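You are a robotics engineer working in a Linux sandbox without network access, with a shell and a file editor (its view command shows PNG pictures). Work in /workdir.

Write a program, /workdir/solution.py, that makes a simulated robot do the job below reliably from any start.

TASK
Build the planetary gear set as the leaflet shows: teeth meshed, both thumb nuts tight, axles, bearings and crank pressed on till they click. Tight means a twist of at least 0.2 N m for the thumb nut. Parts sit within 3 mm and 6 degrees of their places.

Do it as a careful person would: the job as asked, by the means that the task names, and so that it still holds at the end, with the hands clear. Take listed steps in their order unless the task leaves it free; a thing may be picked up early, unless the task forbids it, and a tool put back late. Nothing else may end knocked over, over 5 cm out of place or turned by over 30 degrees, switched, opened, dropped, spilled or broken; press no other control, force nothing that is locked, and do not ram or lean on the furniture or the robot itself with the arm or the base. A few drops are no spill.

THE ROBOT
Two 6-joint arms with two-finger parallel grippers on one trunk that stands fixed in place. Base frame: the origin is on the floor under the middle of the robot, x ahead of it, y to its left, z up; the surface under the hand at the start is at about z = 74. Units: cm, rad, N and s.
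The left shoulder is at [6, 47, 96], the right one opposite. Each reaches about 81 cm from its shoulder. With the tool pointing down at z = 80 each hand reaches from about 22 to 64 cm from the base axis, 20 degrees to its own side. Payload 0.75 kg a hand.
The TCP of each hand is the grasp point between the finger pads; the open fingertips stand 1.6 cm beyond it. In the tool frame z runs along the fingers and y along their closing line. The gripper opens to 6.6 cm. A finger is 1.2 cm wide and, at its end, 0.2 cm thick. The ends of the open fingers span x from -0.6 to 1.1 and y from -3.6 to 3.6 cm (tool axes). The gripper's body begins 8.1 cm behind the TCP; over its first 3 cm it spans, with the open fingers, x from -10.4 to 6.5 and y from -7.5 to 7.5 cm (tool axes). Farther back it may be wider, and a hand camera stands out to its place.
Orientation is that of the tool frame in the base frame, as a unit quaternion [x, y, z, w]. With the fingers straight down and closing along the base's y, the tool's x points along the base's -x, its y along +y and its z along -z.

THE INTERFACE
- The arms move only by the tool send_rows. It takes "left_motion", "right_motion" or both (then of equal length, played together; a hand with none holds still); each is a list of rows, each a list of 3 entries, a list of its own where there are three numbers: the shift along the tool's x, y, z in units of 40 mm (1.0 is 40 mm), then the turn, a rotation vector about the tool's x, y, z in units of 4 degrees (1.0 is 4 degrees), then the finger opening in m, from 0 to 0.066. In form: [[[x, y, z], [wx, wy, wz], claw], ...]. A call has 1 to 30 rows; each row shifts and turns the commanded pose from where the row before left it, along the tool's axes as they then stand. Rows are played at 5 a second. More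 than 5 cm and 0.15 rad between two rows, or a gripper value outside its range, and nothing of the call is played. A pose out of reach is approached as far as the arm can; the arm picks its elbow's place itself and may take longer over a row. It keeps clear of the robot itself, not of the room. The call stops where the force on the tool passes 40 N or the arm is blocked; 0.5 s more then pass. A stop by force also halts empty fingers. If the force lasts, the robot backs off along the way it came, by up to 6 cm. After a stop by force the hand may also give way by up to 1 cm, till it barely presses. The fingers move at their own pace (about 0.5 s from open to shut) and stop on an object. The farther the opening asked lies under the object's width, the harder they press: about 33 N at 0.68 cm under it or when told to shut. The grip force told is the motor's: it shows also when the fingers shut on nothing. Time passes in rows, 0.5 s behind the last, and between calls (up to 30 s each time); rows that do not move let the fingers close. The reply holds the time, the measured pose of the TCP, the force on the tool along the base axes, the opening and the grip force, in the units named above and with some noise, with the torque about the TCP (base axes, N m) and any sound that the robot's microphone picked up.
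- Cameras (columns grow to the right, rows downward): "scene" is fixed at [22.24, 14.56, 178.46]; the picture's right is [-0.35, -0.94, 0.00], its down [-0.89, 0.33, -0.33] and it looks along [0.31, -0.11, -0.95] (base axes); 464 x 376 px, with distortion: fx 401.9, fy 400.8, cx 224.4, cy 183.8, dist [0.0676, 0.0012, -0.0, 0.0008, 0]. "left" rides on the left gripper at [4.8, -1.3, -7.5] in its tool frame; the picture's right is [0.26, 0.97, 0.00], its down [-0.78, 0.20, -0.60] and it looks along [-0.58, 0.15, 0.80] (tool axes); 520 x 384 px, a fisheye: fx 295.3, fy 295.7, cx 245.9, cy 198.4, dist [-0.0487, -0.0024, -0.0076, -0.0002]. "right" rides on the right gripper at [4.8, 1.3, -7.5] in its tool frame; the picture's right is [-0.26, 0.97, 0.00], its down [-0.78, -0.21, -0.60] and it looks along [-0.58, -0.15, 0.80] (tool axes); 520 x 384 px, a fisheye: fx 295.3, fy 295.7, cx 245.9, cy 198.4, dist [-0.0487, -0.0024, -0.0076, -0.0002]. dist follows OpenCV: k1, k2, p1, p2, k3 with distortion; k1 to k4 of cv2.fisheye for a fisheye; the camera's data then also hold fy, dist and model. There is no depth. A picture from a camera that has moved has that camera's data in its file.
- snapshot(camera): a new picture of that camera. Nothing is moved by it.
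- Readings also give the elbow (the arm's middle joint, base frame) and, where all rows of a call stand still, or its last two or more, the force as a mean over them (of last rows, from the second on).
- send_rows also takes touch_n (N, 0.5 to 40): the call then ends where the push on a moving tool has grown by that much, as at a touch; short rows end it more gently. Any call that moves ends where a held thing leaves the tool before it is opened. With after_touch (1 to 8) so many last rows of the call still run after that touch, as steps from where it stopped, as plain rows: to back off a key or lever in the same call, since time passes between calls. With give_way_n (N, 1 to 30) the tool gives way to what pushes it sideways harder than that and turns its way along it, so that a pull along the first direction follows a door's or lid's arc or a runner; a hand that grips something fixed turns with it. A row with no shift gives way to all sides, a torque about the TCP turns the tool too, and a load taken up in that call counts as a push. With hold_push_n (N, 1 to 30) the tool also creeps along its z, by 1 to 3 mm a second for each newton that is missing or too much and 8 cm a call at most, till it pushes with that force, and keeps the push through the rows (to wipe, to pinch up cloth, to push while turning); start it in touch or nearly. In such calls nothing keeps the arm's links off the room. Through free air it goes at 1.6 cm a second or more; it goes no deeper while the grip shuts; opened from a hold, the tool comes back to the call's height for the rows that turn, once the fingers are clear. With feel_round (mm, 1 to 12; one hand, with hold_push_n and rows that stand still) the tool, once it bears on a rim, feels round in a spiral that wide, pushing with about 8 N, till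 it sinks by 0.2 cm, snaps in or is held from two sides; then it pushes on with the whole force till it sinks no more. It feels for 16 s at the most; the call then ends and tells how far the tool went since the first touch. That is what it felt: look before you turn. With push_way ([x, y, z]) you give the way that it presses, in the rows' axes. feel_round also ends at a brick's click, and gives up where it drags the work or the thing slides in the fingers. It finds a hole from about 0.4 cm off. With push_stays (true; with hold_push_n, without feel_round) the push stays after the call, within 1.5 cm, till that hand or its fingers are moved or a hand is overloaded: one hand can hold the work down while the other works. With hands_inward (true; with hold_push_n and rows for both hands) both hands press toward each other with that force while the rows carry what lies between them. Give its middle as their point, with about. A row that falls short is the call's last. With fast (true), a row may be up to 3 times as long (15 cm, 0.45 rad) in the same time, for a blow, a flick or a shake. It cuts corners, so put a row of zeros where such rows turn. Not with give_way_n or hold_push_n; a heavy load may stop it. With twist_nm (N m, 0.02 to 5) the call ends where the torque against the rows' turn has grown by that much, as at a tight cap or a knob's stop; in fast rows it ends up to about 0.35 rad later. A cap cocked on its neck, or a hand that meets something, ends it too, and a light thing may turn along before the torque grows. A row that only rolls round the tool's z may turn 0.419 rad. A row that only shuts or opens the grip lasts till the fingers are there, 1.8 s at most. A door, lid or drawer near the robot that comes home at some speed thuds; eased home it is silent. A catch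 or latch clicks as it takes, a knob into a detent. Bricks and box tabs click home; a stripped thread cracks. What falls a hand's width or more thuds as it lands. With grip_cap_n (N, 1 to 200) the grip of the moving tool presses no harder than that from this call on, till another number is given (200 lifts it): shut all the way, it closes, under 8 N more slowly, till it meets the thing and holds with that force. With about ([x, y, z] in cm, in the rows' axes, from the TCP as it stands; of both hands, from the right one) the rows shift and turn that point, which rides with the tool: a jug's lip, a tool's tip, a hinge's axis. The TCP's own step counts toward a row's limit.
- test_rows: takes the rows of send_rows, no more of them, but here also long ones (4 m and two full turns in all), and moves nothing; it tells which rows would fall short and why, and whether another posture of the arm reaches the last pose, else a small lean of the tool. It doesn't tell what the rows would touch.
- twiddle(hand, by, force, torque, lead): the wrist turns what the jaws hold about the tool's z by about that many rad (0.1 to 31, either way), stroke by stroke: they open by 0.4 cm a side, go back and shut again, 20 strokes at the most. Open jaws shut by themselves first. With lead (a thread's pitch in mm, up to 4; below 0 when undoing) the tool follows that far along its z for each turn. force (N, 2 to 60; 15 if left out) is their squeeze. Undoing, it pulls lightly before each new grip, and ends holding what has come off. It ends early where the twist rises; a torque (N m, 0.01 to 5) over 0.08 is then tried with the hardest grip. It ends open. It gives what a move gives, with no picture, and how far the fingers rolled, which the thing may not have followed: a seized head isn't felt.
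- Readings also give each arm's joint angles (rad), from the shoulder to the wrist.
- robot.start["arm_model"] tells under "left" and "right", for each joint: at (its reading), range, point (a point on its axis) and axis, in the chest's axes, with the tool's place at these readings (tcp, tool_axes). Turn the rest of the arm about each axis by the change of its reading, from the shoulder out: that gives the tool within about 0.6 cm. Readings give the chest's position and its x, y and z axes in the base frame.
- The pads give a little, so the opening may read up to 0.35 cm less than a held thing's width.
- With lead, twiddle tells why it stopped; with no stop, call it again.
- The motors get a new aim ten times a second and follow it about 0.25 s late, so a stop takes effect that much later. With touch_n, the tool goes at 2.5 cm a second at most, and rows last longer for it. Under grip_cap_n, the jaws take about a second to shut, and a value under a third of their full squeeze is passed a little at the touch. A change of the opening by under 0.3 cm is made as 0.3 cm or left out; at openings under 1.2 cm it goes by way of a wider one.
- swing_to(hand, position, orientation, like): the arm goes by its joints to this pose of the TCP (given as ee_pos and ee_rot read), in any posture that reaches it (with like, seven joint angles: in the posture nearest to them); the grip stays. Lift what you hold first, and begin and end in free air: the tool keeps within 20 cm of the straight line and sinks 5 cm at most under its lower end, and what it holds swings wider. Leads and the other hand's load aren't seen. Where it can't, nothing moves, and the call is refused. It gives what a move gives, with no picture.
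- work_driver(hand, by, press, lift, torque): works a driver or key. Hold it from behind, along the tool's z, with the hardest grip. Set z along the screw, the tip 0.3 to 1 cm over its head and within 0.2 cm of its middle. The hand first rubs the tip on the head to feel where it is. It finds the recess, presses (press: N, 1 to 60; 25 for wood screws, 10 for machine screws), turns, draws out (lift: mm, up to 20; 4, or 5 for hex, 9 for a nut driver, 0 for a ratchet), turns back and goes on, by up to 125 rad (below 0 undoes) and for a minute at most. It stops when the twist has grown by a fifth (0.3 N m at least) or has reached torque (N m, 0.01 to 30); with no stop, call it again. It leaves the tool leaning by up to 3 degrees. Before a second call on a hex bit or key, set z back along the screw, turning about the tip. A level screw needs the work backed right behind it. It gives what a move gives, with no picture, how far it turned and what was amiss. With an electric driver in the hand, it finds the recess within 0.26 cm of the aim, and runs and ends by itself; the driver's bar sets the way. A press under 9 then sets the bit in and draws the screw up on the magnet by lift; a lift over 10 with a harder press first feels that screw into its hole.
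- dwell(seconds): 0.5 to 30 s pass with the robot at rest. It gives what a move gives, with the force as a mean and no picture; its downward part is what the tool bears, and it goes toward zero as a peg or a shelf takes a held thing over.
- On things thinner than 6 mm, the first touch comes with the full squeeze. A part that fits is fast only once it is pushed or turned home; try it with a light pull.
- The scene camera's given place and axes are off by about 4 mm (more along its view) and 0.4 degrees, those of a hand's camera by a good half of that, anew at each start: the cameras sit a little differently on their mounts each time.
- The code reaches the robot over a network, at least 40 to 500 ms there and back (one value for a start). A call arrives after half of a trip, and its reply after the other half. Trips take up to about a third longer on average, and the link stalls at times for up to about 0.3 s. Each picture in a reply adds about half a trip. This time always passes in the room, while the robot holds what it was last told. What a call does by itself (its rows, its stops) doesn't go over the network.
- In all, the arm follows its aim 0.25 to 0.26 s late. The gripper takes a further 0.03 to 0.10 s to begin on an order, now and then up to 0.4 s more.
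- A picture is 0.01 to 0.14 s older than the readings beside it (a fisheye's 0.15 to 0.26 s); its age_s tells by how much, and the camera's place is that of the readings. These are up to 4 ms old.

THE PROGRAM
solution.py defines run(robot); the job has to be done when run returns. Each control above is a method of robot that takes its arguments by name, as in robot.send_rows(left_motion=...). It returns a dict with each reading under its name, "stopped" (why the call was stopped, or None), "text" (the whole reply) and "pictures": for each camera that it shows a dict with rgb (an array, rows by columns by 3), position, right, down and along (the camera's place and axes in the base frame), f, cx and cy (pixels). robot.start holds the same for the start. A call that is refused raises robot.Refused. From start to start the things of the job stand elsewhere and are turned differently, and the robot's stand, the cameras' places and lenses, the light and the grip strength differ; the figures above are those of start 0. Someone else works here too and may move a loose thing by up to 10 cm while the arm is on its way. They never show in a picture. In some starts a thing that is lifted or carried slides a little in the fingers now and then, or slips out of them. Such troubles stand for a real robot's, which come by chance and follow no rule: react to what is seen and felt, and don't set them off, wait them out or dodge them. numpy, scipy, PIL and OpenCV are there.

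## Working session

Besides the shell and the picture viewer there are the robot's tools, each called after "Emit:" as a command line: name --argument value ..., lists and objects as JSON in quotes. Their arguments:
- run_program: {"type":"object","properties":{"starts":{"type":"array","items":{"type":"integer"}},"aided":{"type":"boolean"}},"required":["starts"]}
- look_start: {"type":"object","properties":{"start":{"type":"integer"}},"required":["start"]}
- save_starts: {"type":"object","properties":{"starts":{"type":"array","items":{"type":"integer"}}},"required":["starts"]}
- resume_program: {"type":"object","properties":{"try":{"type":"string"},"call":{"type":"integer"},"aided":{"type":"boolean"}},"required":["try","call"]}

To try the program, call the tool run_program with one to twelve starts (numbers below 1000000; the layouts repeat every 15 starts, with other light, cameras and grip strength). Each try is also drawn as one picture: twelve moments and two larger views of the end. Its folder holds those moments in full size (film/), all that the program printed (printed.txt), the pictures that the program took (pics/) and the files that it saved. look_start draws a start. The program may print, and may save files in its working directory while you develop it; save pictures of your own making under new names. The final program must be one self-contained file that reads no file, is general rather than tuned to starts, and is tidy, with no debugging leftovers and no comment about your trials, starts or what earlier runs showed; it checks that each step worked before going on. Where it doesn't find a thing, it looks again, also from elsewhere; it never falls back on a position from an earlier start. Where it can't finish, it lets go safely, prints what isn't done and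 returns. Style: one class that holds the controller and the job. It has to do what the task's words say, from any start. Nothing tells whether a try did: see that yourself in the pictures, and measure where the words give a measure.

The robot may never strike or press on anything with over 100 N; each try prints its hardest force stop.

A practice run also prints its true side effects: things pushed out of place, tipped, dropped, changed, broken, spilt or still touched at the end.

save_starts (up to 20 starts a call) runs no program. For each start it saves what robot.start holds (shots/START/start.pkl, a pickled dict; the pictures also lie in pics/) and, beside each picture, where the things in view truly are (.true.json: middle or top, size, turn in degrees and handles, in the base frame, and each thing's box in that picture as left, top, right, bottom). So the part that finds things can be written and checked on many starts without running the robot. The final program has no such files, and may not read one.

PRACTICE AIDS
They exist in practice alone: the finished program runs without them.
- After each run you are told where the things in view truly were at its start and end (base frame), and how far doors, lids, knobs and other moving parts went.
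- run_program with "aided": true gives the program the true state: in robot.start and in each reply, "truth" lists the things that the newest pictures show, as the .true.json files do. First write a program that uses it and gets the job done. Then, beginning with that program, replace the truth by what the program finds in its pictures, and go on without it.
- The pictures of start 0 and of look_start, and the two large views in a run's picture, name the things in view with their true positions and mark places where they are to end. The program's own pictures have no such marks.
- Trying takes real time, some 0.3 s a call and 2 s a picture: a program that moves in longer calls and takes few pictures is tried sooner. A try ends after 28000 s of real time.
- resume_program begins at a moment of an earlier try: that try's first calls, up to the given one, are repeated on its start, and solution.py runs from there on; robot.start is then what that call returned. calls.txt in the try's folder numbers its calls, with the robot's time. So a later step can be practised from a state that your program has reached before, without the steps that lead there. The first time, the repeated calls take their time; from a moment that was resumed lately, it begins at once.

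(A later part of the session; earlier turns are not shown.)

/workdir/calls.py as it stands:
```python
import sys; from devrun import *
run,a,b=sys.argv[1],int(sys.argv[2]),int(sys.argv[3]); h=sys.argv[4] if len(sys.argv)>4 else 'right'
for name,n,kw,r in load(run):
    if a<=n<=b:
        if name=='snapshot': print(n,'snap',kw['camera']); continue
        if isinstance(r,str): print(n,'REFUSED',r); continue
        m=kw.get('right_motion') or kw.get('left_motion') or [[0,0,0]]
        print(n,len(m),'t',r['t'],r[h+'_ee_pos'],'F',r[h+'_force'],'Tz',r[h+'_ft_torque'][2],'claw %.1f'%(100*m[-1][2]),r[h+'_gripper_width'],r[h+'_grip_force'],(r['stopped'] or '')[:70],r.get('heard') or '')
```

Emit:
run_program --starts '[30,31,33,37,39,40,42,48,51,57,63,78]'

```text
start 30: the program ran to its end; ended at 1903 s after 1204 calls; force stops 1, the hardest at 45 N; side effects: none; picture: runs/042_start30/film.png
truly, at the start (base frame, cm): gear set base middle [58.7, -8.9, 77.9], turned -60.0 degrees; planet gear middle [44.9, 14.8, 75.3], turned -82.0 degrees; planet gear middle [43.2, 23.9, 75.3], turned -72.0 degrees; planet gear middle [60.1, 24.6, 75.3], turned -102.0 degrees; planet gear middle [54.9, 37.5, 75.3], turned -48.0 degrees; ring gear middle [56.4, 13.2, 74.7], turned -96.0 degrees; sun gear middle [64.1, -28.7, 78.5], turned -84.0 degrees; bridge bar middle [67.9, 15.6, 74.5], turned -85.0 degrees; spacer sleeve middle [54.2, -23.7, 75.7], turned -95.0 degrees; spacer sleeve middle [57.1, -32.4, 75.7], turned -118.0 degrees; shaft collar middle [52.6, -39.9, 74.5], turned -119.0 degrees; planet axle middle [68.5, -26.7, 76.3], turned -84.0 degrees; planet axle middle [68.9, -30.9, 76.3], turned -84.0 degrees; planet axle middle [69.3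, -35.1, 76.3], turned -84.0 degrees; planet axle middle [69.8, -39.2, 76.3], turned -84.0 degrees; ball bearing middle [64.7, -34.6, 76.5], turned -84.0 degrees
truly, at the end (base frame, cm): gear set base middle [47.7, -20.1, 77.9], turned -89.0 degrees; planet gear middle [47.7, -23.8, 77.2], turned -77.0 degrees; planet gear middle [47.6, -16.5, 77.2], turned -101.0 degrees; planet gear middle [51.3, -20.1, 77.2], turned -164.0 degrees; planet gear middle [44.0, -20.2, 77.2], turned -106.0 degrees; ring gear middle [47.6, -20.1, 76.5], turned -164.0 degrees; sun gear middle [47.7, -20.1, 79.0], turned -104.0 degrees; bridge bar middle [47.7, -20.1, 79.7], turned 91.0 degrees; spacer sleeve middle [47.5, -12.2, 77.5], turned -92.0 degrees; shaft collar middle [52.6, -39.9, 74.5], turned -119.0 degrees; planet axle middle [44.1, -20.2, 76.7], turned -98.0 degrees; ball bearing middle [47.7, -20.1, 80.5], turned -63.0 degrees; thumb nut middle [57.6, -44.9, 74.7], turned -134.0 degrees; thumb nut middle [42.2, -33.6, 74.7], turned -99.0 degrees; crank wheel middle [48.3, -45.9, 75.2], turned -109.0 degrees; crank grip middle [44.3, -38.6, 75.4], turned -115.0 degrees
Trying again: the bridge slipped out of the fingers.
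Trying again: the bearing hasn't clicked.
FAILED 14 RuntimeError('the bearing is nowhere to be seen') 1202 1736

start 31: the program ran to its end; ended at 1870 s after 1308 calls; force stops 0; side effects: none; picture: runs/042_start31/film.png
truly, at the start (base frame, cm): gear set base middle [61.7, -6.9, 77.9], turned -81.0 degrees; planet gear middle [45.5, 25.7, 75.3], turned -106.0 degrees; planet gear middle [50.9, 34.3, 75.3], turned -84.0 degrees; planet gear middle [57.3, 25.4, 75.3], turned -86.0 degrees; planet gear middle [66.2, 37.0, 75.3], turned -80.0 degrees; ring gear middle [53.0, 14.3, 74.7], turned -93.0 degrees; sun gear middle [62.2, -31.6, 78.5], turned -72.0 degrees; bridge bar middle [67.3, 16.5, 74.5], turned -71.0 degrees; spacer sleeve middle [50.7, -19.6, 75.7], turned -90.0 degrees; spacer sleeve middle [58.2, -22.9, 75.7], turned -61.0 degrees; shaft collar middle [55.1, -34.2, 74.5], turned -66.0 degrees; planet axle middle [66.1, -28.8, 76.3], turned -72.0 degrees; planet axle middle [67.4, -32.7, 76.3], turned -72.0 degrees; planet axle middle [68.7, -36.7, 76.3], turned -72.0 degrees; planet axle middle [70.0, -40.7, 76.3], turned -72.0 degrees; ball bearing middle [64.1, -37.3, 76.5], turned -72.0 degrees
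truly, at the end (base frame, cm): gear set base middle [46.7, -16.6, 77.9], turned -94.0 degrees; planet gear middle [46.4, -20.2, 77.2], turned -138.0 degrees; planet gear middle [50.3, -16.8, 77.2], turned -139.0 degrees; planet gear middle [46.9, -13.0, 77.2], turned -107.0 degrees; planet gear middle [43.1, -16.4, 77.2], turned -138.0 degrees; ring gear middle [46.7, -16.6, 76.5], turned -69.0 degrees; sun gear middle [46.7, -16.6, 79.0], turned -50.0 degrees; bridge bar middle [46.7, -16.6, 79.7], turned 86.0 degrees; spacer sleeve middle [47.2, -8.6, 77.5], turned -34.0 degrees; planet axle middle [43.1, -16.4, 76.7], turned -83.0 degrees; thumb nut middle [46.2, -24.6, 80.9], turned 31.0 degrees; ball bearing middle [46.7, -16.6, 80.0], turned -42.0 degrees; thumb nut middle [47.2, -8.6, 80.9], turned 175.0 degrees; crank wheel middle [46.7, -16.6, 82.7], turned -63.0 degrees; crank grip middle [47.5, -18.1, 84.5], turned -39.0 degrees; axle holder middle [65.5, -35.7, 75.3], turned -72.0 degrees
DONE 1308 2258

start 33: the program ran to its end; ended at 2178 s after 1335 calls; force stops 0; side effects: none; picture: runs/042_start33/film.png
truly, at the start (base frame, cm): gear set base middle [61.7, -6.6, 77.9], turned -82.0 degrees; planet gear middle [47.1, 25.0, 75.3], turned -87.0 degrees; planet gear middle [48.4, 37.0, 75.3], turned -115.0 degrees; planet gear middle [57.6, 26.9, 75.3], turned -86.0 degrees; planet gear middle [57.0, 38.3, 75.3], turned -91.0 degrees; ring gear middle [50.8, 13.2, 74.7], turned -95.0 degrees; sun gear middle [64.1, -25.6, 78.5], turned -98.0 degrees; bridge bar middle [68.0, 20.9, 74.5], turned -92.0 degrees; spacer sleeve middle [57.1, -25.2, 75.7], turned -107.0 degrees; spacer sleeve middle [47.3, -23.2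, 75.7], turned -69.0 degrees; shaft collar middle [42.8, -31.8, 74.5], turned -94.0 degrees; planet axle middle [68.9, -24.8, 76.3], turned -98.0 degrees; planet axle middle [68.3, -28.9, 76.3], turned -98.0 degrees; planet axle middle [67.7, -33.1, 76.3], turned -98.0 degrees; planet axle middle [67.2, -37.2, 76.3], turned -98.0 degrees; ball bearing middle [63.3, -31.6, 76.5], turned -98.0 degrees
truly, at the end (base frame, cm): gear set base middle [47.8, -19.8, 77.9], turned -95.0 degrees; planet gear middle [47.5, -23.4, 77.2], turned -102.0 degrees; planet gear middle [51.4, -20.1, 77.2], turned -132.0 degrees; planet gear middle [48.1, -16.2, 77.2], turned -101.0 degrees; planet gear middle [44.2, -19.4, 77.2], turned -131.0 degrees; ring gear middle [47.8, -19.8, 76.5], turned -58.0 degrees; sun gear middle [47.8, -19.7, 79.0], turned -122.0 degrees; bridge bar middle [47.8, -19.8, 79.7], turned 85.0 degrees; spacer sleeve middle [48.5, -11.8, 77.5], turned -100.0 degrees; spacer sleeve middle [47.1, -27.7, 77.5], turned -77.0 degrees; planet axle middle [44.2, -19.5, 76.7], turned -108.0 degrees; ball bearing middle [47.8, -19.8, 80.0], turned -80.0 degrees; thumb nut middle [48.4, -11.8, 80.9], turned -73.0 degrees; thumb nut middle [47.1, -27.7, 80.9], turned 162.0 degrees; crank wheel middle [47.8, -19.7, 82.7], turned -68.0 degrees; crank grip middle [48.5, -21.3, 84.5], turned -27.0 degrees
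DONE 1335 2745

start 37: the program ran to its end; ended at 1980 s after 1294 calls; force stops 0; side effects: none; picture: runs/042_start37/film.png
truly, at the start (base frame, cm): gear set base middle [59.0, -9.5, 77.9], turned -85.0 degrees; planet gear middle [43.9, 22.9, 75.3], turned -106.0 degrees; planet gear middle [45.0, 36.5, 75.3], turned -71.0 degrees; planet gear middle [52.7, 24.0, 75.3], turned -68.0 degrees; planet gear middle [65.1, 37.3, 75.3], turned -36.0 degrees; ring gear middle [49.5, 10.9, 74.7], turned -92.0 degrees; sun gear middle [66.4, -29.6, 78.5], turned -106.0 degrees; bridge bar middle [65.6, 16.1, 74.5], turned -107.0 degrees; spacer sleeve middle [49.0, -24.3, 75.7], turned -69.0 degrees; spacer sleeve middle [43.9, -23.1, 75.7], turned -56.0 degrees; shaft collar middle [52.1, -34.1, 74.5], turned -113.0 degrees; planet axle middle [71.3, -29.4, 76.3], turned -106.0 degrees; planet axle middle [70.1, -33.5, 76.3], turned -106.0 degrees; planet axle middle [69.0, -37.5, 76.3], turned -106.0 degrees; planet axle middle [67.9, -41.6, 76.3], turned -106.0 degrees; ball bearing middle [64.8, -35.4, 76.5], turned -106.0 degrees
truly, at the end (base frame, cm): gear set base middle [50.4, -18.1, 77.9], turned -44.0 degrees; planet gear middle [53.0, -20.6, 77.2], turned -150.0 degrees; planet gear middle [52.9, -15.5, 77.2], turned -121.0 degrees; planet gear middle [47.8, -15.6, 77.2], turned -92.0 degrees; planet gear middle [47.9, -20.7, 77.2], turned -92.0 degrees; ring gear middle [50.4, -18.0, 76.5], turned -99.0 degrees; sun gear middle [50.4, -18.1, 79.0], turned -83.0 degrees; bridge bar middle [50.4, -18.1, 79.7], turned -44.0 degrees; spacer sleeve middle [44.7, -12.6, 77.5], turned -55.0 degrees; spacer sleeve middle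 [56.2, -23.7, 77.5], turned -65.0 degrees; ball bearing middle [50.4, -18.1, 80.0], turned -67.0 degrees; thumb nut middle [44.6, -12.6, 80.9], turned 127.0 degrees; thumb nut middle [56.1, -23.7, 80.9], turned -85.0 degrees; crank wheel middle [50.4, -18.1, 82.7], turned -58.0 degrees; crank grip middle [51.3, -19.6, 84.5], turned -32.0 degrees; axle holder middle [66.9, -35.3, 75.3], turned -105.0 degrees
DONE 1294 2226

start 39: the program ran to its end; ended at 2054 s after 1252 calls; force stops 0; side effects: none; picture: runs/042_start39/film.png
truly, at the start (base frame, cm): gear set base middle [60.4, -7.6, 77.9], turned -70.0 degrees; planet gear middle [44.4, 25.5, 75.3], turned -69.0 degrees; planet gear middle [46.7, 33.3, 75.3], turned -91.0 degrees; planet gear middle [56.0, 26.3, 75.3], turned -81.0 degrees; planet gear middle [63.5, 37.9, 75.3], turned -96.0 degrees; ring gear middle [51.3, 14.1, 74.7], turned -90.0 degrees; sun gear middle [63.5, -32.7, 78.5], turned -73.0 degrees; bridge bar middle [70.5, 18.9, 74.5], turned -105.0 degrees; spacer sleeve middle [54.7, -24.7, 75.7], turned -94.0 degrees; spacer sleeve middle [58.7, -24.3, 75.7], turned -74.0 degrees; shaft collar middle [55.7, -41.6, 74.5], turned -55.0 degrees; planet axle middle [67.5, -30.0, 76.3], turned -73.0 degrees; planet axle middle [68.7, -34.0, 76.3], turned -73.0 degrees; planet axle middle [69.9, -38.0, 76.3], turned -73.0 degrees; planet axle middle [71.1, -42.0, 76.3], turned -73.0 degrees; ball bearing middle [65.3, -38.5, 76.5], turned -73.0 degrees
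truly, at the end (base frame, cm): gear set base middle [46.9, -18.4, 77.9], turned -96.0 degrees; planet gear middle [46.4, -22.0, 77.2], turned -60.0 degrees; planet gear middle [50.4, -18.8, 77.2], turned -116.0 degrees; planet gear middle [47.2, -14.9, 77.2], turned -115.0 degrees; planet gear middle [43.3, -18.0, 77.2], turned -176.0 degrees; ring gear middle [46.7, -18.3, 76.5], turned -144.0 degrees; sun gear middle [46.9, -18.4, 79.0], turned -47.0 degrees; bridge bar middle [46.9, -18.4, 79.7], turned 84.0 degrees; spacer sleeve middle [46.0, -26.4, 77.5], turned -90.0 degrees; spacer sleeve middle [47.7, -10.5, 77.5], turned -71.0 degrees; shaft collar middle [46.9, -18.4, 80.9], turned -26.0 degrees; planet axle middle [43.3, -18.0, 76.7], turned -80.0 degrees; thumb nut middle [46.0, -26.4, 80.9], turned 110.0 degrees; ball bearing middle [46.9, -18.4, 80.0], turned -78.0 degrees; thumb nut middle [47.7, -10.5, 80.9], turned -146.0 degrees; crank wheel middle [46.9, -18.4, 82.7], turned -44.0 degrees
Trying again: the bearing slipped out of the fingers.
DONE 1252 2244

start 40: the program ran to its end; ended at 2088 s after 1274 calls; force stops 0; side effects: none; picture: runs/042_start40/film.png
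truly, at the start (base frame, cm): gear set base middle [54.5, -9.1, 77.9], turned -99.0 degrees; planet gear middle [48.0, 25.4, 75.3], turned -103.0 degrees; planet gear middle [48.4, 33.8, 75.3], turned -99.0 degrees; planet gear middle [58.3, 26.5, 75.3], turned -106.0 degrees; planet gear middle [57.7, 37.6, 75.3], turned -94.0 degrees; ring gear middle [50.1, 13.7, 74.7], turned -87.0 degrees; sun gear middle [62.5, -32.0, 78.5], turned -68.0 degrees; bridge bar middle [69.4, 20.2, 74.5], turned -84.0 degrees; spacer sleeve middle [47.1, -24.7, 75.7], turned -72.0 degrees; spacer sleeve middle [53.5, -33.3, 75.7], turned -71.0 degrees; shaft collar middle [48.9, -29.8, 74.5], turned -72.0 degrees; planet axle middle [66.2, -28.9, 76.3], turned -68.0 degrees; planet axle middle [67.8, -32.8, 76.3], turned -68.0 degrees; planet axle middle [69.4, -36.7, 76.3], turned -68.0 degrees; planet axle middle [71.0, -40.5, 76.3], turned -68.0 degrees; ball bearing middle [64.8, -37.6, 76.5], turned -68.0 degrees
truly, at the end (base frame, cm): gear set base middle [48.2, -16.7, 77.9], turned -81.0 degrees; planet gear middle [48.8, -20.2, 77.2], turned 179.0 degrees; planet gear middle [51.8, -16.1, 77.2], turned -152.0 degrees; planet gear middle [47.6, -13.1, 77.2], turned -153.0 degrees; planet gear middle [44.6, -17.2, 77.2], turned -154.0 degrees; ring gear middle [48.3, -16.5, 76.5], turned -15.0 degrees; sun gear middle [48.2, -16.6, 79.0], turned -66.0 degrees; bridge bar middle [48.2, -16.6, 79.7], turned 99.0 degrees; spacer sleeve middle [49.4, -24.6, 77.5], turned -71.0 degrees; spacer sleeve middle [47.0, -8.8, 77.5], turned -50.0 degrees; thumb nut middle [46.9, -8.8, 80.9], turned -84.0 degrees; ball bearing middle [48.2, -16.6, 80.0], turned -31.0 degrees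; thumb nut middle [49.4, -24.6, 80.9], turned -116.0 degrees; crank wheel middle [48.2, -16.6, 82.7], turned -80.0 degrees; crank grip middle [48.5, -18.3, 84.5], turned -78.0 degrees; axle holder middle [65.6, -36.1, 75.3], turned -69.0 degrees
Trying again: the planet isn't where it was.
DONE 1274 2447

start 42: the program ran to its end; ended at 28 s after 16 calls; force stops 0; side effects: none; picture: runs/042_start42/film.png
truly, at the start (base frame, cm): gear set base middle [62.9, -8.3, 77.9], turned -116.0 degrees; planet gear middle [43.3, 27.5, 75.3], turned -102.0 degrees; planet gear middle [46.5, 34.5, 75.3], turned -60.0 degrees; planet gear middle [55.5, 24.1, 75.3], turned -90.0 degrees; planet gear middle [61.9, 35.3, 75.3], turned -46.0 degrees; ring gear middle [48.3, 12.9, 74.7], turned -96.0 degrees; sun gear middle [62.8, -32.2, 78.5], turned -67.0 degrees; bridge bar middle [70.5, 15.8, 74.5], turned -73.0 degrees; spacer sleeve middle [54.0, -24.7, 75.7], turned -77.0 degrees; spacer sleeve middle [53.9, -32.4, 75.7], turned -96.0 degrees; shaft collar middle [50.4, -32.2, 74.5], turned -99.0 degrees; planet axle middle [66.5, -29.0, 76.3], turned -67.0 degrees; planet axle middle [68.1, -32.9, 76.3], turned -67.0 degrees; planet axle middle [69.7, -36.8, 76.3], turned -67.0 degrees; planet axle middle [71.3, -40.6, 76.3], turned -67.0 degrees; ball bearing middle [65.1, -37.7, 76.5], turned -67.0 degrees
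truly, at the end (base frame, cm): gear set base middle [62.9, -8.3, 77.9], turned -116.0 degrees; planet gear middle [43.3, 27.5, 75.3], turned -102.0 degrees; planet gear middle [46.5, 34.5, 75.3], turned -60.0 degrees; planet gear middle [55.5, 24.1, 75.3], turned -90.0 degrees; planet gear middle [61.9, 35.3, 75.3], turned -46.0 degrees; ring gear middle [48.3, 12.9, 74.7], turned -96.0 degrees; sun gear middle [62.8, -32.2, 78.5], turned -67.0 degrees; bridge bar middle [70.5, 15.8, 74.5], turned -73.0 degrees; spacer sleeve middle [54.0, -24.7, 75.7], turned -77.0 degrees; spacer sleeve middle [53.9, -32.4, 75.7], turned -96.0 degrees; shaft collar middle [50.4, -32.2, 74.5], turned -99.0 degrees; planet axle middle [66.5, -29.0, 76.3], turned -67.0 degrees; planet axle middle [68.1, -32.9, 76.3], turned -67.0 degrees; planet axle middle [69.7, -36.8, 76.3], turned -67.0 degrees; planet axle middle [71.3, -40.6, 76.3], turned -67.0 degrees; ball bearing middle [65.1, -37.7, 76.5], turned -67.0 degrees
FAILED -2 InterruptedError('a pose is out of reach') 14 18

start 48: the program ran to its end; ended at 2193 s after 1511 calls; force stops 1, the hardest at 41 N; side effects: none; picture: runs/042_start48/film.png
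truly, at the start (base frame, cm): gear set base middle [61.7, -6.6, 77.9], turned -82.0 degrees; planet gear middle [47.1, 25.0, 75.3], turned -87.0 degrees; planet gear middle [48.4, 37.0, 75.3], turned -115.0 degrees; planet gear middle [57.6, 26.9, 75.3], turned -86.0 degrees; planet gear middle [57.0, 38.3, 75.3], turned -91.0 degrees; ring gear middle [50.8, 13.2, 74.7], turned -95.0 degrees; sun gear middle [64.1, -25.6, 78.5], turned -98.0 degrees; bridge bar middle [68.0, 20.9, 74.5], turned -92.0 degrees; spacer sleeve middle [57.1, -25.2, 75.7], turned -107.0 degrees; spacer sleeve middle [47.3, -23.2, 75.7], turned -69.0 degrees; shaft collar middle [42.8, -31.8, 74.5], turned -94.0 degrees; planet axle middle [68.9, -24.8, 76.3], turned -98.0 degrees; planet axle middle [68.3, -28.9, 76.3], turned -98.0 degrees; planet axle middle [67.7, -33.1, 76.3], turned -98.0 degrees; planet axle middle [67.2, -37.2, 76.3], turned -98.0 degrees; ball bearing middle [63.3, -31.6, 76.5], turned -98.0 degrees
truly, at the end (base frame, cm): gear set base middle [44.8, -20.3, 77.9], turned -109.0 degrees; planet gear middle [43.6, -23.7, 77.2], turned -131.0 degrees; planet gear middle [48.2, -21.5, 77.2], turned 168.0 degrees; planet gear middle [45.9, -16.9, 77.2], turned -161.0 degrees; planet gear middle [41.4, -19.1, 77.2], turned 169.0 degrees; ring gear middle [44.7, -20.3, 76.5], turned 174.0 degrees; sun gear middle [44.8, -20.3, 79.0], turned -84.0 degrees; bridge bar middle [44.8, -20.3, 79.7], turned 71.0 degrees; spacer sleeve middle [47.4, -12.8, 77.5], turned -109.0 degrees; spacer sleeve middle [42.2, -27.8, 77.5], turned -98.0 degrees; planet axle middle [41.4, -19.1, 76.7], turned -119.0 degrees; ball bearing middle [44.8, -20.3, 80.0], turned -99.0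 degrees; thumb nut middle [47.4, -12.8, 80.9], turned 152.0 degrees; thumb nut middle [42.2, -27.9, 80.9], turned 29.0 degrees; crank wheel middle [44.8, -20.3, 82.7], turned -20.0 degrees; crank grip middle [45.8, -21.7, 84.5], turned 64.0 degrees
Trying again: the plate isn't where it was.
Trying again: the nut isn't home.
Trying again: the knob slipped out of the fingers.
Trying again: the knob hasn't clicked.
DONE 1511 2817

start 51: the program ran to its end; ended at 2005 s after 1350 calls; force stops 0; side effects: none; picture: runs/042_start51/film.png
truly, at the start (base frame, cm): gear set base middle [56.0, -9.3, 77.9], turned -85.0 degrees; planet gear middle [47.0, 26.0, 75.3], turned -57.0 degrees; planet gear middle [46.5, 33.0, 75.3], turned -84.0 degrees; planet gear middle [59.3, 25.6, 75.3], turned -62.0 degrees; planet gear middle [69.6, 31.9, 75.3], turned -88.0 degrees; ring gear middle [51.4, 13.3, 74.7], turned -97.0 degrees; sun gear middle [63.6, -31.4, 78.5], turned -101.0 degrees; bridge bar middle [68.3, 12.9, 74.5], turned -78.0 degrees; spacer sleeve middle [43.2, -19.3, 75.7], turned -68.0 degrees; spacer sleeve middle [48.5, -32.5, 75.7], turned -99.0 degrees; shaft collar middle [51.2, -40.9, 74.5], turned -105.0 degrees; planet axle middle [68.4, -30.8, 76.3], turned -101.0 degrees; planet axle middle [67.6, -35.0, 76.3], turned -101.0 degrees; planet axle middle [66.8, -39.1, 76.3], turned -101.0 degrees; planet axle middle [66.0, -43.2, 76.3], turned -101.0 degrees; ball bearing middle [62.4, -37.3, 76.5], turned -101.0 degrees
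truly, at the end (base frame, cm): gear set base middle [50.5, -16.5, 77.9], turned -69.0 degrees; planet gear middle [51.9, -19.9, 77.2], turned -145.0 degrees; planet gear middle [49.3, -13.1, 77.2], turned -116.0 degrees; planet gear middle [53.9, -15.2, 77.2], turned -116.0 degrees; planet gear middle [47.2, -17.8, 77.2], turned -145.0 degrees; ring gear middle [50.6, -16.5, 76.5], turned -134.0 degrees; sun gear middle [50.6, -16.5, 79.0], turned -55.0 degrees; bridge bar middle [50.6, -16.5, 79.7], turned 111.0 degrees; spacer sleeve middle [47.7, -9.0, 77.5], turned -71.0 degrees; spacer sleeve middle [53.4, -24.0, 77.5], turned -91.0 degrees; ball bearing middle [50.6, -16.5, 80.0], turned -80.0 degrees; thumb nut middle [53.4, -24.0, 80.9], turned -136.0 degrees; thumb nut middle [47.7, -9.0, 80.9], turned -80.0 degrees; crank wheel middle [50.6, -16.5, 82.7], turned -73.0 degrees; crank grip middle [51.1, -18.1, 84.5], turned -77.0 degrees; axle holder middle [64.0, -36.6, 75.3], turned -101.0 degrees
Trying again: the nut isn't where it was.
Trying again: the ring slipped out of the fingers.
DONE 1350 2241

start 57: the program ran to its end; ended at 2113 s after 1357 calls; force stops 0; side effects: none; picture: runs/042_start57/film.png
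truly, at the start (base frame, cm): gear set base middle [62.9, -8.4, 77.9], turned -116.0 degrees; planet gear middle [43.3, 27.4, 75.3], turned -102.0 degrees; planet gear middle [46.5, 34.4, 75.3], turned -60.0 degrees; planet gear middle [55.5, 24.1, 75.3], turned -90.0 degrees; planet gear middle [61.9, 35.3, 75.3], turned -46.0 degrees; ring gear middle [48.3, 12.9, 74.7], turned -96.0 degrees; sun gear middle [62.8, -32.2, 78.5], turned -67.0 degrees; bridge bar middle [70.5, 15.8, 74.5], turned -73.0 degrees; spacer sleeve middle [54.0, -24.7, 75.7], turned -77.0 degrees; spacer sleeve middle [53.9, -32.4, 75.7], turned -96.0 degrees; shaft collar middle [50.4, -32.2, 74.5], turned -99.0 degrees; planet axle middle [66.5, -29.0, 76.3], turned -67.0 degrees; planet axle middle [68.1, -32.9, 76.3], turned -67.0 degrees; planet axle middle [69.7, -36.8, 76.3], turned -67.0 degrees; planet axle middle [71.3, -40.7, 76.3], turned -67.0 degrees; ball bearing middle [65.1, -37.7, 76.5], turned -67.0 degrees
truly, at the end (base frame, cm): gear set base middle [46.5, -17.9, 77.9], turned -97.0 degrees; planet gear middle [50.1, -18.3, 77.2], turned -114.0 degrees; planet gear middle [46.9, -14.3, 77.2], turned -142.0 degrees; planet gear middle [42.9, -17.5, 77.2], turned -81.0 degrees; ring gear middle [46.5, -17.9, 76.5], turned -62.0 degrees; sun gear middle [46.5, -17.9, 79.0], turned -84.0 degrees; bridge bar middle [46.5, -17.9, 79.7], turned 83.0 degrees; planet axle middle [42.9, -17.5, 76.7], turned 2.0 degrees; thumb nut middle [45.6, -25.8, 80.9], turned 87.0 degrees; ball bearing middle [46.5, -17.9, 80.0], turned -41.0 degrees; thumb nut middle [47.4, -9.9, 80.9], turned -115.0 degrees; crank wheel middle [46.5, -17.9, 82.7], turned -29.0 degrees; crank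 grip middle [48.0, -18.7, 84.5], turned -89.0 degrees; axle holder middle [65.8, -36.2, 75.3], turned -68.0 degrees
Trying again: the plate isn't where it was.
Trying again: the plate isn't where it was.
DONE 1357 2461

start 63: the program ran to its end; ended at 2086 s after 1208 calls; force stops 1, the hardest at 40 N; side effects: pg bridge on the floor; picture: runs/042_start63/film.png
truly, at the start (base frame, cm): gear set base middle [61.7, -6.6, 77.9], turned -82.0 degrees; planet gear middle [47.1, 25.0, 75.3], turned -87.0 degrees; planet gear middle [48.4, 37.0, 75.3], turned -115.0 degrees; planet gear middle [57.6, 26.9, 75.3], turned -86.0 degrees; planet gear middle [57.0, 38.3, 75.3], turned -91.0 degrees; ring gear middle [50.8, 13.2, 74.7], turned -95.0 degrees; sun gear middle [64.1, -25.6, 78.5], turned -98.0 degrees; bridge bar middle [68.0, 20.9, 74.5], turned -92.0 degrees; spacer sleeve middle [57.1, -25.2, 75.7], turned -107.0 degrees; spacer sleeve middle [47.3, -23.2, 75.7], turned -69.0 degrees; shaft collar middle [42.8, -31.8, 74.5], turned -94.0 degrees; planet axle middle [68.9, -24.8, 76.3], turned -98.0 degrees; planet axle middle [68.3, -28.9, 76.3], turned -98.0 degrees; planet axle middle [67.7, -33.1, 76.3], turned -98.0 degrees; planet axle middle [67.2, -37.2, 76.3], turned -98.0 degrees; ball bearing middle [63.3, -31.6, 76.5], turned -98.0 degrees
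truly, at the end (base frame, cm): gear set base middle [48.5, -17.4, 77.9], turned -89.0 degrees; planet gear middle [48.6, -21.0, 77.2], turned -104.0 degrees; planet gear middle [52.1, -17.3, 77.2], turned -160.0 degrees; planet gear middle [48.5, -13.8, 77.2], turned -114.0 degrees; planet gear middle [44.9, -17.4, 77.2], turned -112.0 degrees; ring gear middle [48.3, -17.5, 76.5], turned -90.0 degrees; sun gear middle [48.3, -17.5, 79.5], turned -71.0 degrees; bridge bar middle [17.1, -17.4, 4.9], turned -27.0 degrees; spacer sleeve middle [48.6, -25.4, 77.5], turned -96.0 degrees; spacer sleeve middle [48.3, -9.4, 77.5], turned -68.0 degrees; shaft collar middle [42.8, -31.8, 74.5], turned -94.0 degrees; planet axle middle [44.9, -17.5, 76.7], turned 50.0 degrees; ball bearing middle [62.4, -31.9, 76.5], turned -99.0 degrees; thumb nut middle [50.6, -39.5, 74.7], turned -90.0 degrees; thumb nut middle [50.3, -32.3, 74.7], turned -98.0 degrees; crank wheel middle [43.6, -44.7, 75.2], turned -87.0 degrees
Trying again: the axle slipped out of the fingers.
Trying again: the axle isn't where it was.
Trying again: the ring slipped out of the fingers.
Trying again: the bridge slipped out of the fingers.
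FAILED 13 RuntimeError('the bridge is nowhere to be seen') 1206 1710

start 78: the program ran to its end; ended at 2129 s after 1462 calls; force stops 0; side effects: none; picture: runs/042_start78/film.png
truly, at the start (base frame, cm): gear set base middle [61.7, -6.6, 77.9], turned -82.0 degrees; planet gear middle [47.1, 25.0, 75.3], turned -87.0 degrees; planet gear middle [48.4, 37.0, 75.3], turned -115.0 degrees; planet gear middle [57.6, 26.9, 75.3], turned -86.0 degrees; planet gear middle [57.0, 38.3, 75.3], turned -91.0 degrees; ring gear middle [50.8, 13.2, 74.7], turned -95.0 degrees; sun gear middle [64.1, -25.6, 78.5], turned -98.0 degrees; bridge bar middle [68.0, 20.9, 74.5], turned -92.0 degrees; spacer sleeve middle [57.1, -25.2, 75.7], turned -107.0 degrees; spacer sleeve middle [47.3, -23.2, 75.7], turned -69.0 degrees; shaft collar middle [42.8, -31.8, 74.5], turned -94.0 degrees; planet axle middle [68.9, -24.8, 76.3], turned -98.0 degrees; planet axle middle [68.3, -28.9, 76.3], turned -98.0 degrees; planet axle middle [67.7, -33.1, 76.3], turned -98.0 degrees; planet axle middle [67.2, -37.2, 76.3], turned -98.0 degrees; ball bearing middle [63.3, -31.6, 76.5], turned -98.0 degrees
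truly, at the end (base frame, cm): gear set base middle [45.3, -18.1, 77.9], turned -91.0 degrees; planet gear middle [45.2, -21.7, 77.2], turned -166.0 degrees; planet gear middle [48.9, -18.1, 77.2], turned -165.0 degrees; planet gear middle [45.3, -14.5, 77.2], turned -134.0 degrees; planet gear middle [41.7, -18.1, 77.2], turned -134.0 degrees; ring gear middle [45.2, -18.1, 76.5], turned -105.0 degrees; sun gear middle [45.3, -18.1, 79.0], turned -108.0 degrees; bridge bar middle [45.3, -18.1, 79.7], turned 89.0 degrees; spacer sleeve middle [45.4, -10.1, 77.5], turned -79.0 degrees; spacer sleeve middle [45.2, -26.1, 77.5], turned -67.0 degrees; planet axle middle [41.7, -18.0, 76.7], turned -85.0 degrees; ball bearing middle [45.3, -18.1, 80.0], turned -67.0 degrees; thumb nut middle [45.4, -10.1, 80.9], turned -79.0 degrees; thumb nut middle [45.2, -26.1, 80.9], turned -167.0 degrees; crank wheel middle [45.3, -18.1, 82.7], turned -49.0 degrees; crank grip middle [46.4, -19.3, 84.5], turned -36.0 degrees
Trying again: the ring isn't where it was.
Trying again: the plate isn't where it was.
Trying again: the plate isn't where it was.
Trying again: the knob doesn't go onto its seat.
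DONE 1462 2973
```

```bash
cd /workdir; cat runs/042_start42/say.txt | cut -c1-200; python3 calls.py 042_start42 0 20 left| cut -c1-150; sed -n '/===== 13/,$p' runs/042_start30/say.txt | grep -v 'File\|^ *[~^]' | cut -c1-140 | head -100
```

```text
===== -2  0 0
    spot fingers 1.0 [1.4 2.3 1.5] 
    spot fingers 1.0 [ 0.  -0.7  0.7] 
    spot plate 0.07 24 [ 10.   62.4 -66. ] [-17.    0.3   8.1] [4.2 5.4 4.6] 
Traceback (most recent call last):
  File "/workdir/job.py", line 15, in drive
    b.set_up(); checkpoint(b,'setup'); say('front',b.front,b.scene_error)
    ~~~~~~~~^^
  File "/workdir/gear.py", line 1340, in set_up
    if self.calibrate():
       ~~~~~~~~~~~~~~^^
  File "/workdir/gear.py", line 1242, in calibrate
    self.travel(hand, self.outlook(hand, self.plate.frame[:3, 3], *stand))
    ~~~~~~~~~~~^^^^^^^^^^^^^^^^^^^^^^^^^^^^^^^^^^^^^^^^^^^^^^^^^^^^^^^^^^^
  File "/workdir/gear.py", line 1462, in travel
    self.go(hand, goal, pace=2.5)
    ~~~~~~~^^^^^^^^^^^^^^^^^^^^^^
  File "/workdir/gear.py", line 1002, in go
    raise Mishap("a pose is out of reach")
InterruptedError: a pose is out of reach

FAILED -2 InterruptedError('a pose is out of reach')
0 1 t 0.0 [34.77, 5.26, 96.53] F [-1.0, 0.2, -0.6] Tz -0.02 claw 0.0 6.61 0.0  
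1 snap scene
2 28 t 6.5 [46.16, 49.82, 93.43] F [-3.8, -0.6, 0.9] Tz -0.02 claw 6.6 6.61 0.2  
3 1 t 7.3 [46.18, 49.82, 93.43] F [-3.7, 0.2, 0.1] Tz -0.02 claw 6.6 6.61 0.1  
4 snap left
5 9 t 10.0 [32.19, 46.0, 96.09] F [2.5, -0.3, 0.2] Tz 0.02 claw 6.6 6.61 0.0  
6 13 t 13.2 [32.12, 46.03, 96.07] F [2.5, 1.3, -0.2] Tz 0.04 claw 6.6 6.61 0.0  
7 1 t 14.1 [32.11, 46.03, 96.07] F [1.7, -0.5, -0.6] Tz 0.02 claw 6.6 6.61 0.0  
8 snap right
9 9 t 16.8 [32.07, 46.03, 96.06] F [1.1, 0.0, -0.7] Tz -0.02 claw 6.6 6.61 0.1  
10 snap scene
11 30 t 23.8 [35.44, -9.62, 93.41] F [-1.6, 4.9, -0.3] Tz -0.04 claw 6.6 6.61 0.0  
12 9 t 26.2 [35.99, -18.21, 92.75] F [-3.1, 7.9, -1.0] Tz 0.0 claw 6.6 6.61 0.0  
13 1 t 27.0 [35.99, -18.23, 92.77] F [-3.0, 7.2, -0.7] Tz -0.01 claw 6.6 6.61 0.2  
14 snap left
15 snap scene
16 snap left
===== 13 bridge 800 995
    fetch bridge -inf 
    pass bridge 0.0 
    spot bridge 1.0 138 [ 1.1  0.2 -1. ] [ 0.1 -0.   0.2] 
    spot bridge 1.0 105 [ 0.5  0.  -0.1] [-0.  0. -0.] 
    hook [ 0.1 -0.1  0.7] [-5.5  3.1  1.2] 
    draw [66.5 16.1 74.5] [ 7.  -3.3 -1.5] 
    draw [64.1 17.3 74.4] [ 3.8 -2.7 -1.5] 
    draw [60.4 19.4 74.6] [ 6.  -2.9 -2.6] 
    draw [56.3 21.4 74.7] [ 4.2 -2.1 -2.5] 
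    draw [52.8 23.  74.9] [ 5.4 -3.2 -2.2] 
    fetch bridge -inf 
    pass bridge 6.12 
    spot bridge 1.0 126 [ 4.3 -0.5 -0.1] [ 0.  -0.   1.6] 
    spot bridge 0.99 118 [ 0.  -0.6 -0.3] [-0.1 -0.  -0. ] 
    gripped bridge [-1.2  1.1 -0.4] 3.09 4.0 
    STOPPED stopped in row 5 (left hand): the held thing left the tool; the commanded pose is now the measured one stopped in row 5 (left ha
    MISHAP the bridge slipped out of the fingers stopped in row 5 (left hand): the held thing left the tool; the commanded pose is now the m
    sought bridge [52.5 23.5 75. ] 0.91 
    checked bridge 0.93 [54.8 26.1 73.9] [ 0. -0. 10.] 
    fetch bridge -inf 
    pass bridge 6.12 
    spot bridge 0.99 125 [ 0.3 -0.3 -0.2] [0.1 0.  0. ] 
    spot bridge 1.0 118 [-0.1 -0.4 -0.1] [-0.1 -0.  -0. ] 
    gripped bridge [ 0.1 -0.7 -0.7] 3.13 4.0 
    fetch bridge 6.67 
    spot bridge 0.99 96 [0.2 1.9 0.9] [-0.   0.3  0.1] 
    spot bridge 1.0 96 [ 0.5 -0.1 -0.3] [ 0.1  0.  -0. ] 
    gripped bridge [-0.4 -1.1  1.1] 3.13 4.0 
    spot plate 0.71 199 [-0.9 -0.5 -0.1] [-0.1 -0.1 -0.1] [0.2 0.2 0.3] 
    spot plate 0.81 105 [ 0.1 -0.2 -0.2] [0.1 0.  0.1] [0.2 0.1 0.2] 
    held bridge 0.98 85 [ 0.  -0.1 -0.2] [ 0.1 -0.   0.4] 0.98 85 [-0.  -0.2 -0.1] [ 0.2 -0.   0.4] 0.77 66 [ 1.6 -0.7  3.2] [1.1 1.1 0.4] 
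    rub [1.7 1.  7.2] [ 0.1 -0.7 -0. ] [-0.1  0.1  2. ] 
    rub [-2.8  0.5  2.6] [-0.5  0.4  0.5] [-0.3  0.   0.7] 
    rub [0.5 0.1 0. ] [-0.3 -0.1 -0.3] [-1.9 -0.8  0.6] 
    rub [ 1.7 -0.5 -0.5] [-0.  -0.4  0.1] [-1.3 -0.1  1.1] 
    rub [-0.1  0.2 -0.8] [-0.3 -0.  -0.2] [0.4 0.6 0.1] 
    rub [ 0.2  0.2 -3. ] [-0.4 -0.1 -0. ] [ 0.5 -0.8  0.3] 
    rub [ 0.4  0.3 -6.4] [-0.4  0.1 -0. ] [-1.  -0.7  0.9] 
    entered bridge True 
    slide [ 1.6  1.3 10.4] [-1.4 -1.5  3.2] 
    slide [1.8 1.3 9.6] [-3.9 -4.1 15.9] 
    slide [1.5 1.2 9.7] [-3.2 -2.9  6.3] 
    slide [1.8 1.3 9.5] [-3.3 -2.6 16.7] 
    slide [0.5 0.4 7.4] [0.4 0.5 1.8] 
    slide [0.9 0.7 2.7] [-0.4 -1.   0.8] 
    spot plate 0.98 125 [ 0.7  0.6 -0.2] [-0.1  0.2 -0.1] [0.1 0.1 0.4] 
    spot bridge 0.86 87 [ 0.3  0.4 -0.1] [ 0.2  0.  -0.1] 
    OFF bridge [-0.4  0.3 -0.1] 
CHECKPOINT 13 922
===== 14 bearing 922 1191
    fetch bearing 7.05 
    spot bearing 1.0 56 [-6.5 -1.3 -0.1] [0.1 0.1 0. ] 
    spot bearing 1.0 56 [ 1.2  0.  -1.6] [0.1 0.1 0. ] 
    gripped bearing [ 0.6  0.1 -0.2] 2.06 12.0 
    spot plate 0.8 207 [ 0.3  0.1 -0.3] [-0.   0.1  0. ] [0.1 0.1 0.2] 
    held bearing 0.82 41 [-0.7 -0.2  0.7] [-0.5 -0.5 -0. ] 0.82 41 [-0.8 -0.2  1. ] [-0.2 -0.6  0. ] 0.26 13 [1.8 1.6 4.3] [ 0.9 -1.7 -0. ] 
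    rub [-0.2  0.4  5.5] [0.6 0.  0.6] [-0.4 -0.4  1. ] 
    rub [-0.2 -0.1  1.4] [0.6 0.  0. ] [-1.  -1.   0.5] 
    rub [ 0.4 -0.2  0.9] [ 0.7 -0.1  0. ] [0.6 0.8 2.1] 
    rub [ 0.1 -0.1 -2.1] [ 0.7  0.1 -0.3] [1.2 0.2 1.1] 
    rub [-0.7 -0.4 -5.5] [0.5 0.2 0.2] [-1.8 -1.3  1.1] 
    entered bearing True 
    slide [ 0.2  0.7 12.2] [0.4 2.2 1.7] 
    slide [0.7 1.2 2.9] [-0.1  0.4  6.9] 
    slide [1.1 1.1 2.8] [ 1.  -0.9  6.6] 
    spot plate 0.81 140 [-1.1 -0.3 -0.5] [ 0.1 -0.1  0.2] [0.1 0.2 0.3] 
    press 8 80.82 [ 0.4  0.3 19.2] False 
    press 14 80.81 [-0.1 -1.  21.9] False 
    press 20 80.8 [-1.7 -0.3 23.7] False 
    press 26 80.8 [-2.6 -1.8 26.8] False 
    press 32 80.78 [-0.7 -0.5 36. ] False 
    pressed [0.7 0.3 6. ] 1.36 
    spot plate 0.82 133 [ 0.1 -0.1 -0.2] [ 0.2 -0.2 -0. ] [0.1 0.2 0.3] 
    press 8 80.84 [ 0.4 -0.9 19.1] False 
    press 14 80.83 [-2.5 -1.9 20.7] False 
    press 20 80.82 [-2.  -1.2 24.2] False 
    press 26 80.81 [ 0.1  0.9 33.1] False 
    press 32 80.78 [ 1.   0.  36.8] False 
    press 38 80.78 [-1.5 -1.  38. ] False 
    STOPPED stopped in row 3 (right hand): the force on the tool passed its limit at 45 N (the readings are from after the stop); the comman
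    press 44 80.83 [-2.  -0.8  3.1] False stops so far: 1, the hardest at 45 N | stopped in row 3 (right hand): the force on the tool passed
    pressed [2.1 0.5 5.8] 1.39 stops so far: 1, the hardest at 45 N
    MISHAP the bearing hasn't clicked stops so far: 1, the hardest at 45 N
    sought bearing [ 47.4 -20.3  75. ] 0.39 stops so far: 1, the hardest at 45 N
    checked bearing 0.26 [ 51.4 -19.4  78.1] [-0.2 -4.4  9. ] stops so far: 1, the hardest at 45 N
    sought bearing [ 48. -20.  74.] 0.42 stops so far: 1, the hardest at 45 N
    checked bearing 0.22 [ 51.8 -19.7  78.2] [ 1.4 -9.9 -0.2] stops so far: 1, the hardest at 45 N
    sought bearing [44. -4. 74.] 0.11 stops so far: 1, the hardest at 45 N
    sought bearing [ 62. -12.  74.] -0.02 stops so far: 1, the hardest at 45 N
    sought bearing [ 62. -32.  74.] 0.25 stops so far: 1, the hardest at 45 N
    sought bearing [ 48. -42.  74.] 0.37 stops so far: 1, the hardest at 45 N
    checked bearing 0.33 [ 52.8 -40.   73.8] [-4.3 -1.9  8.8] stops so far: 1, the hardest at 45 N
    sought bearing [44.  4. 74.] -0.04 stops so far: 1, the hardest at 45 N
    sought bearing [ 68. -38.  74.] 0.23 stops so far: 1, the hardest at 45 N
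    sought bearing [ 60. -52.  74.] 0.4 stops so far: 1, the hardest at 45 N
    checked bearing 0.19 [ 57.  -45.7  74.4] [-2.1 -3.6  9.1] stops so far: 1, the hardest at 45 N
    sought bearing [62. 12. 74.] -0.12 stops so far: 1, the hardest at 45 N
    sought bearing [48. 20. 74.] 0.09 stops so far: 1, the hardest at 45 N
    sought bearing [62. 32. 74.] 0.0 stops so far: 1, the hardest at 45 N
```

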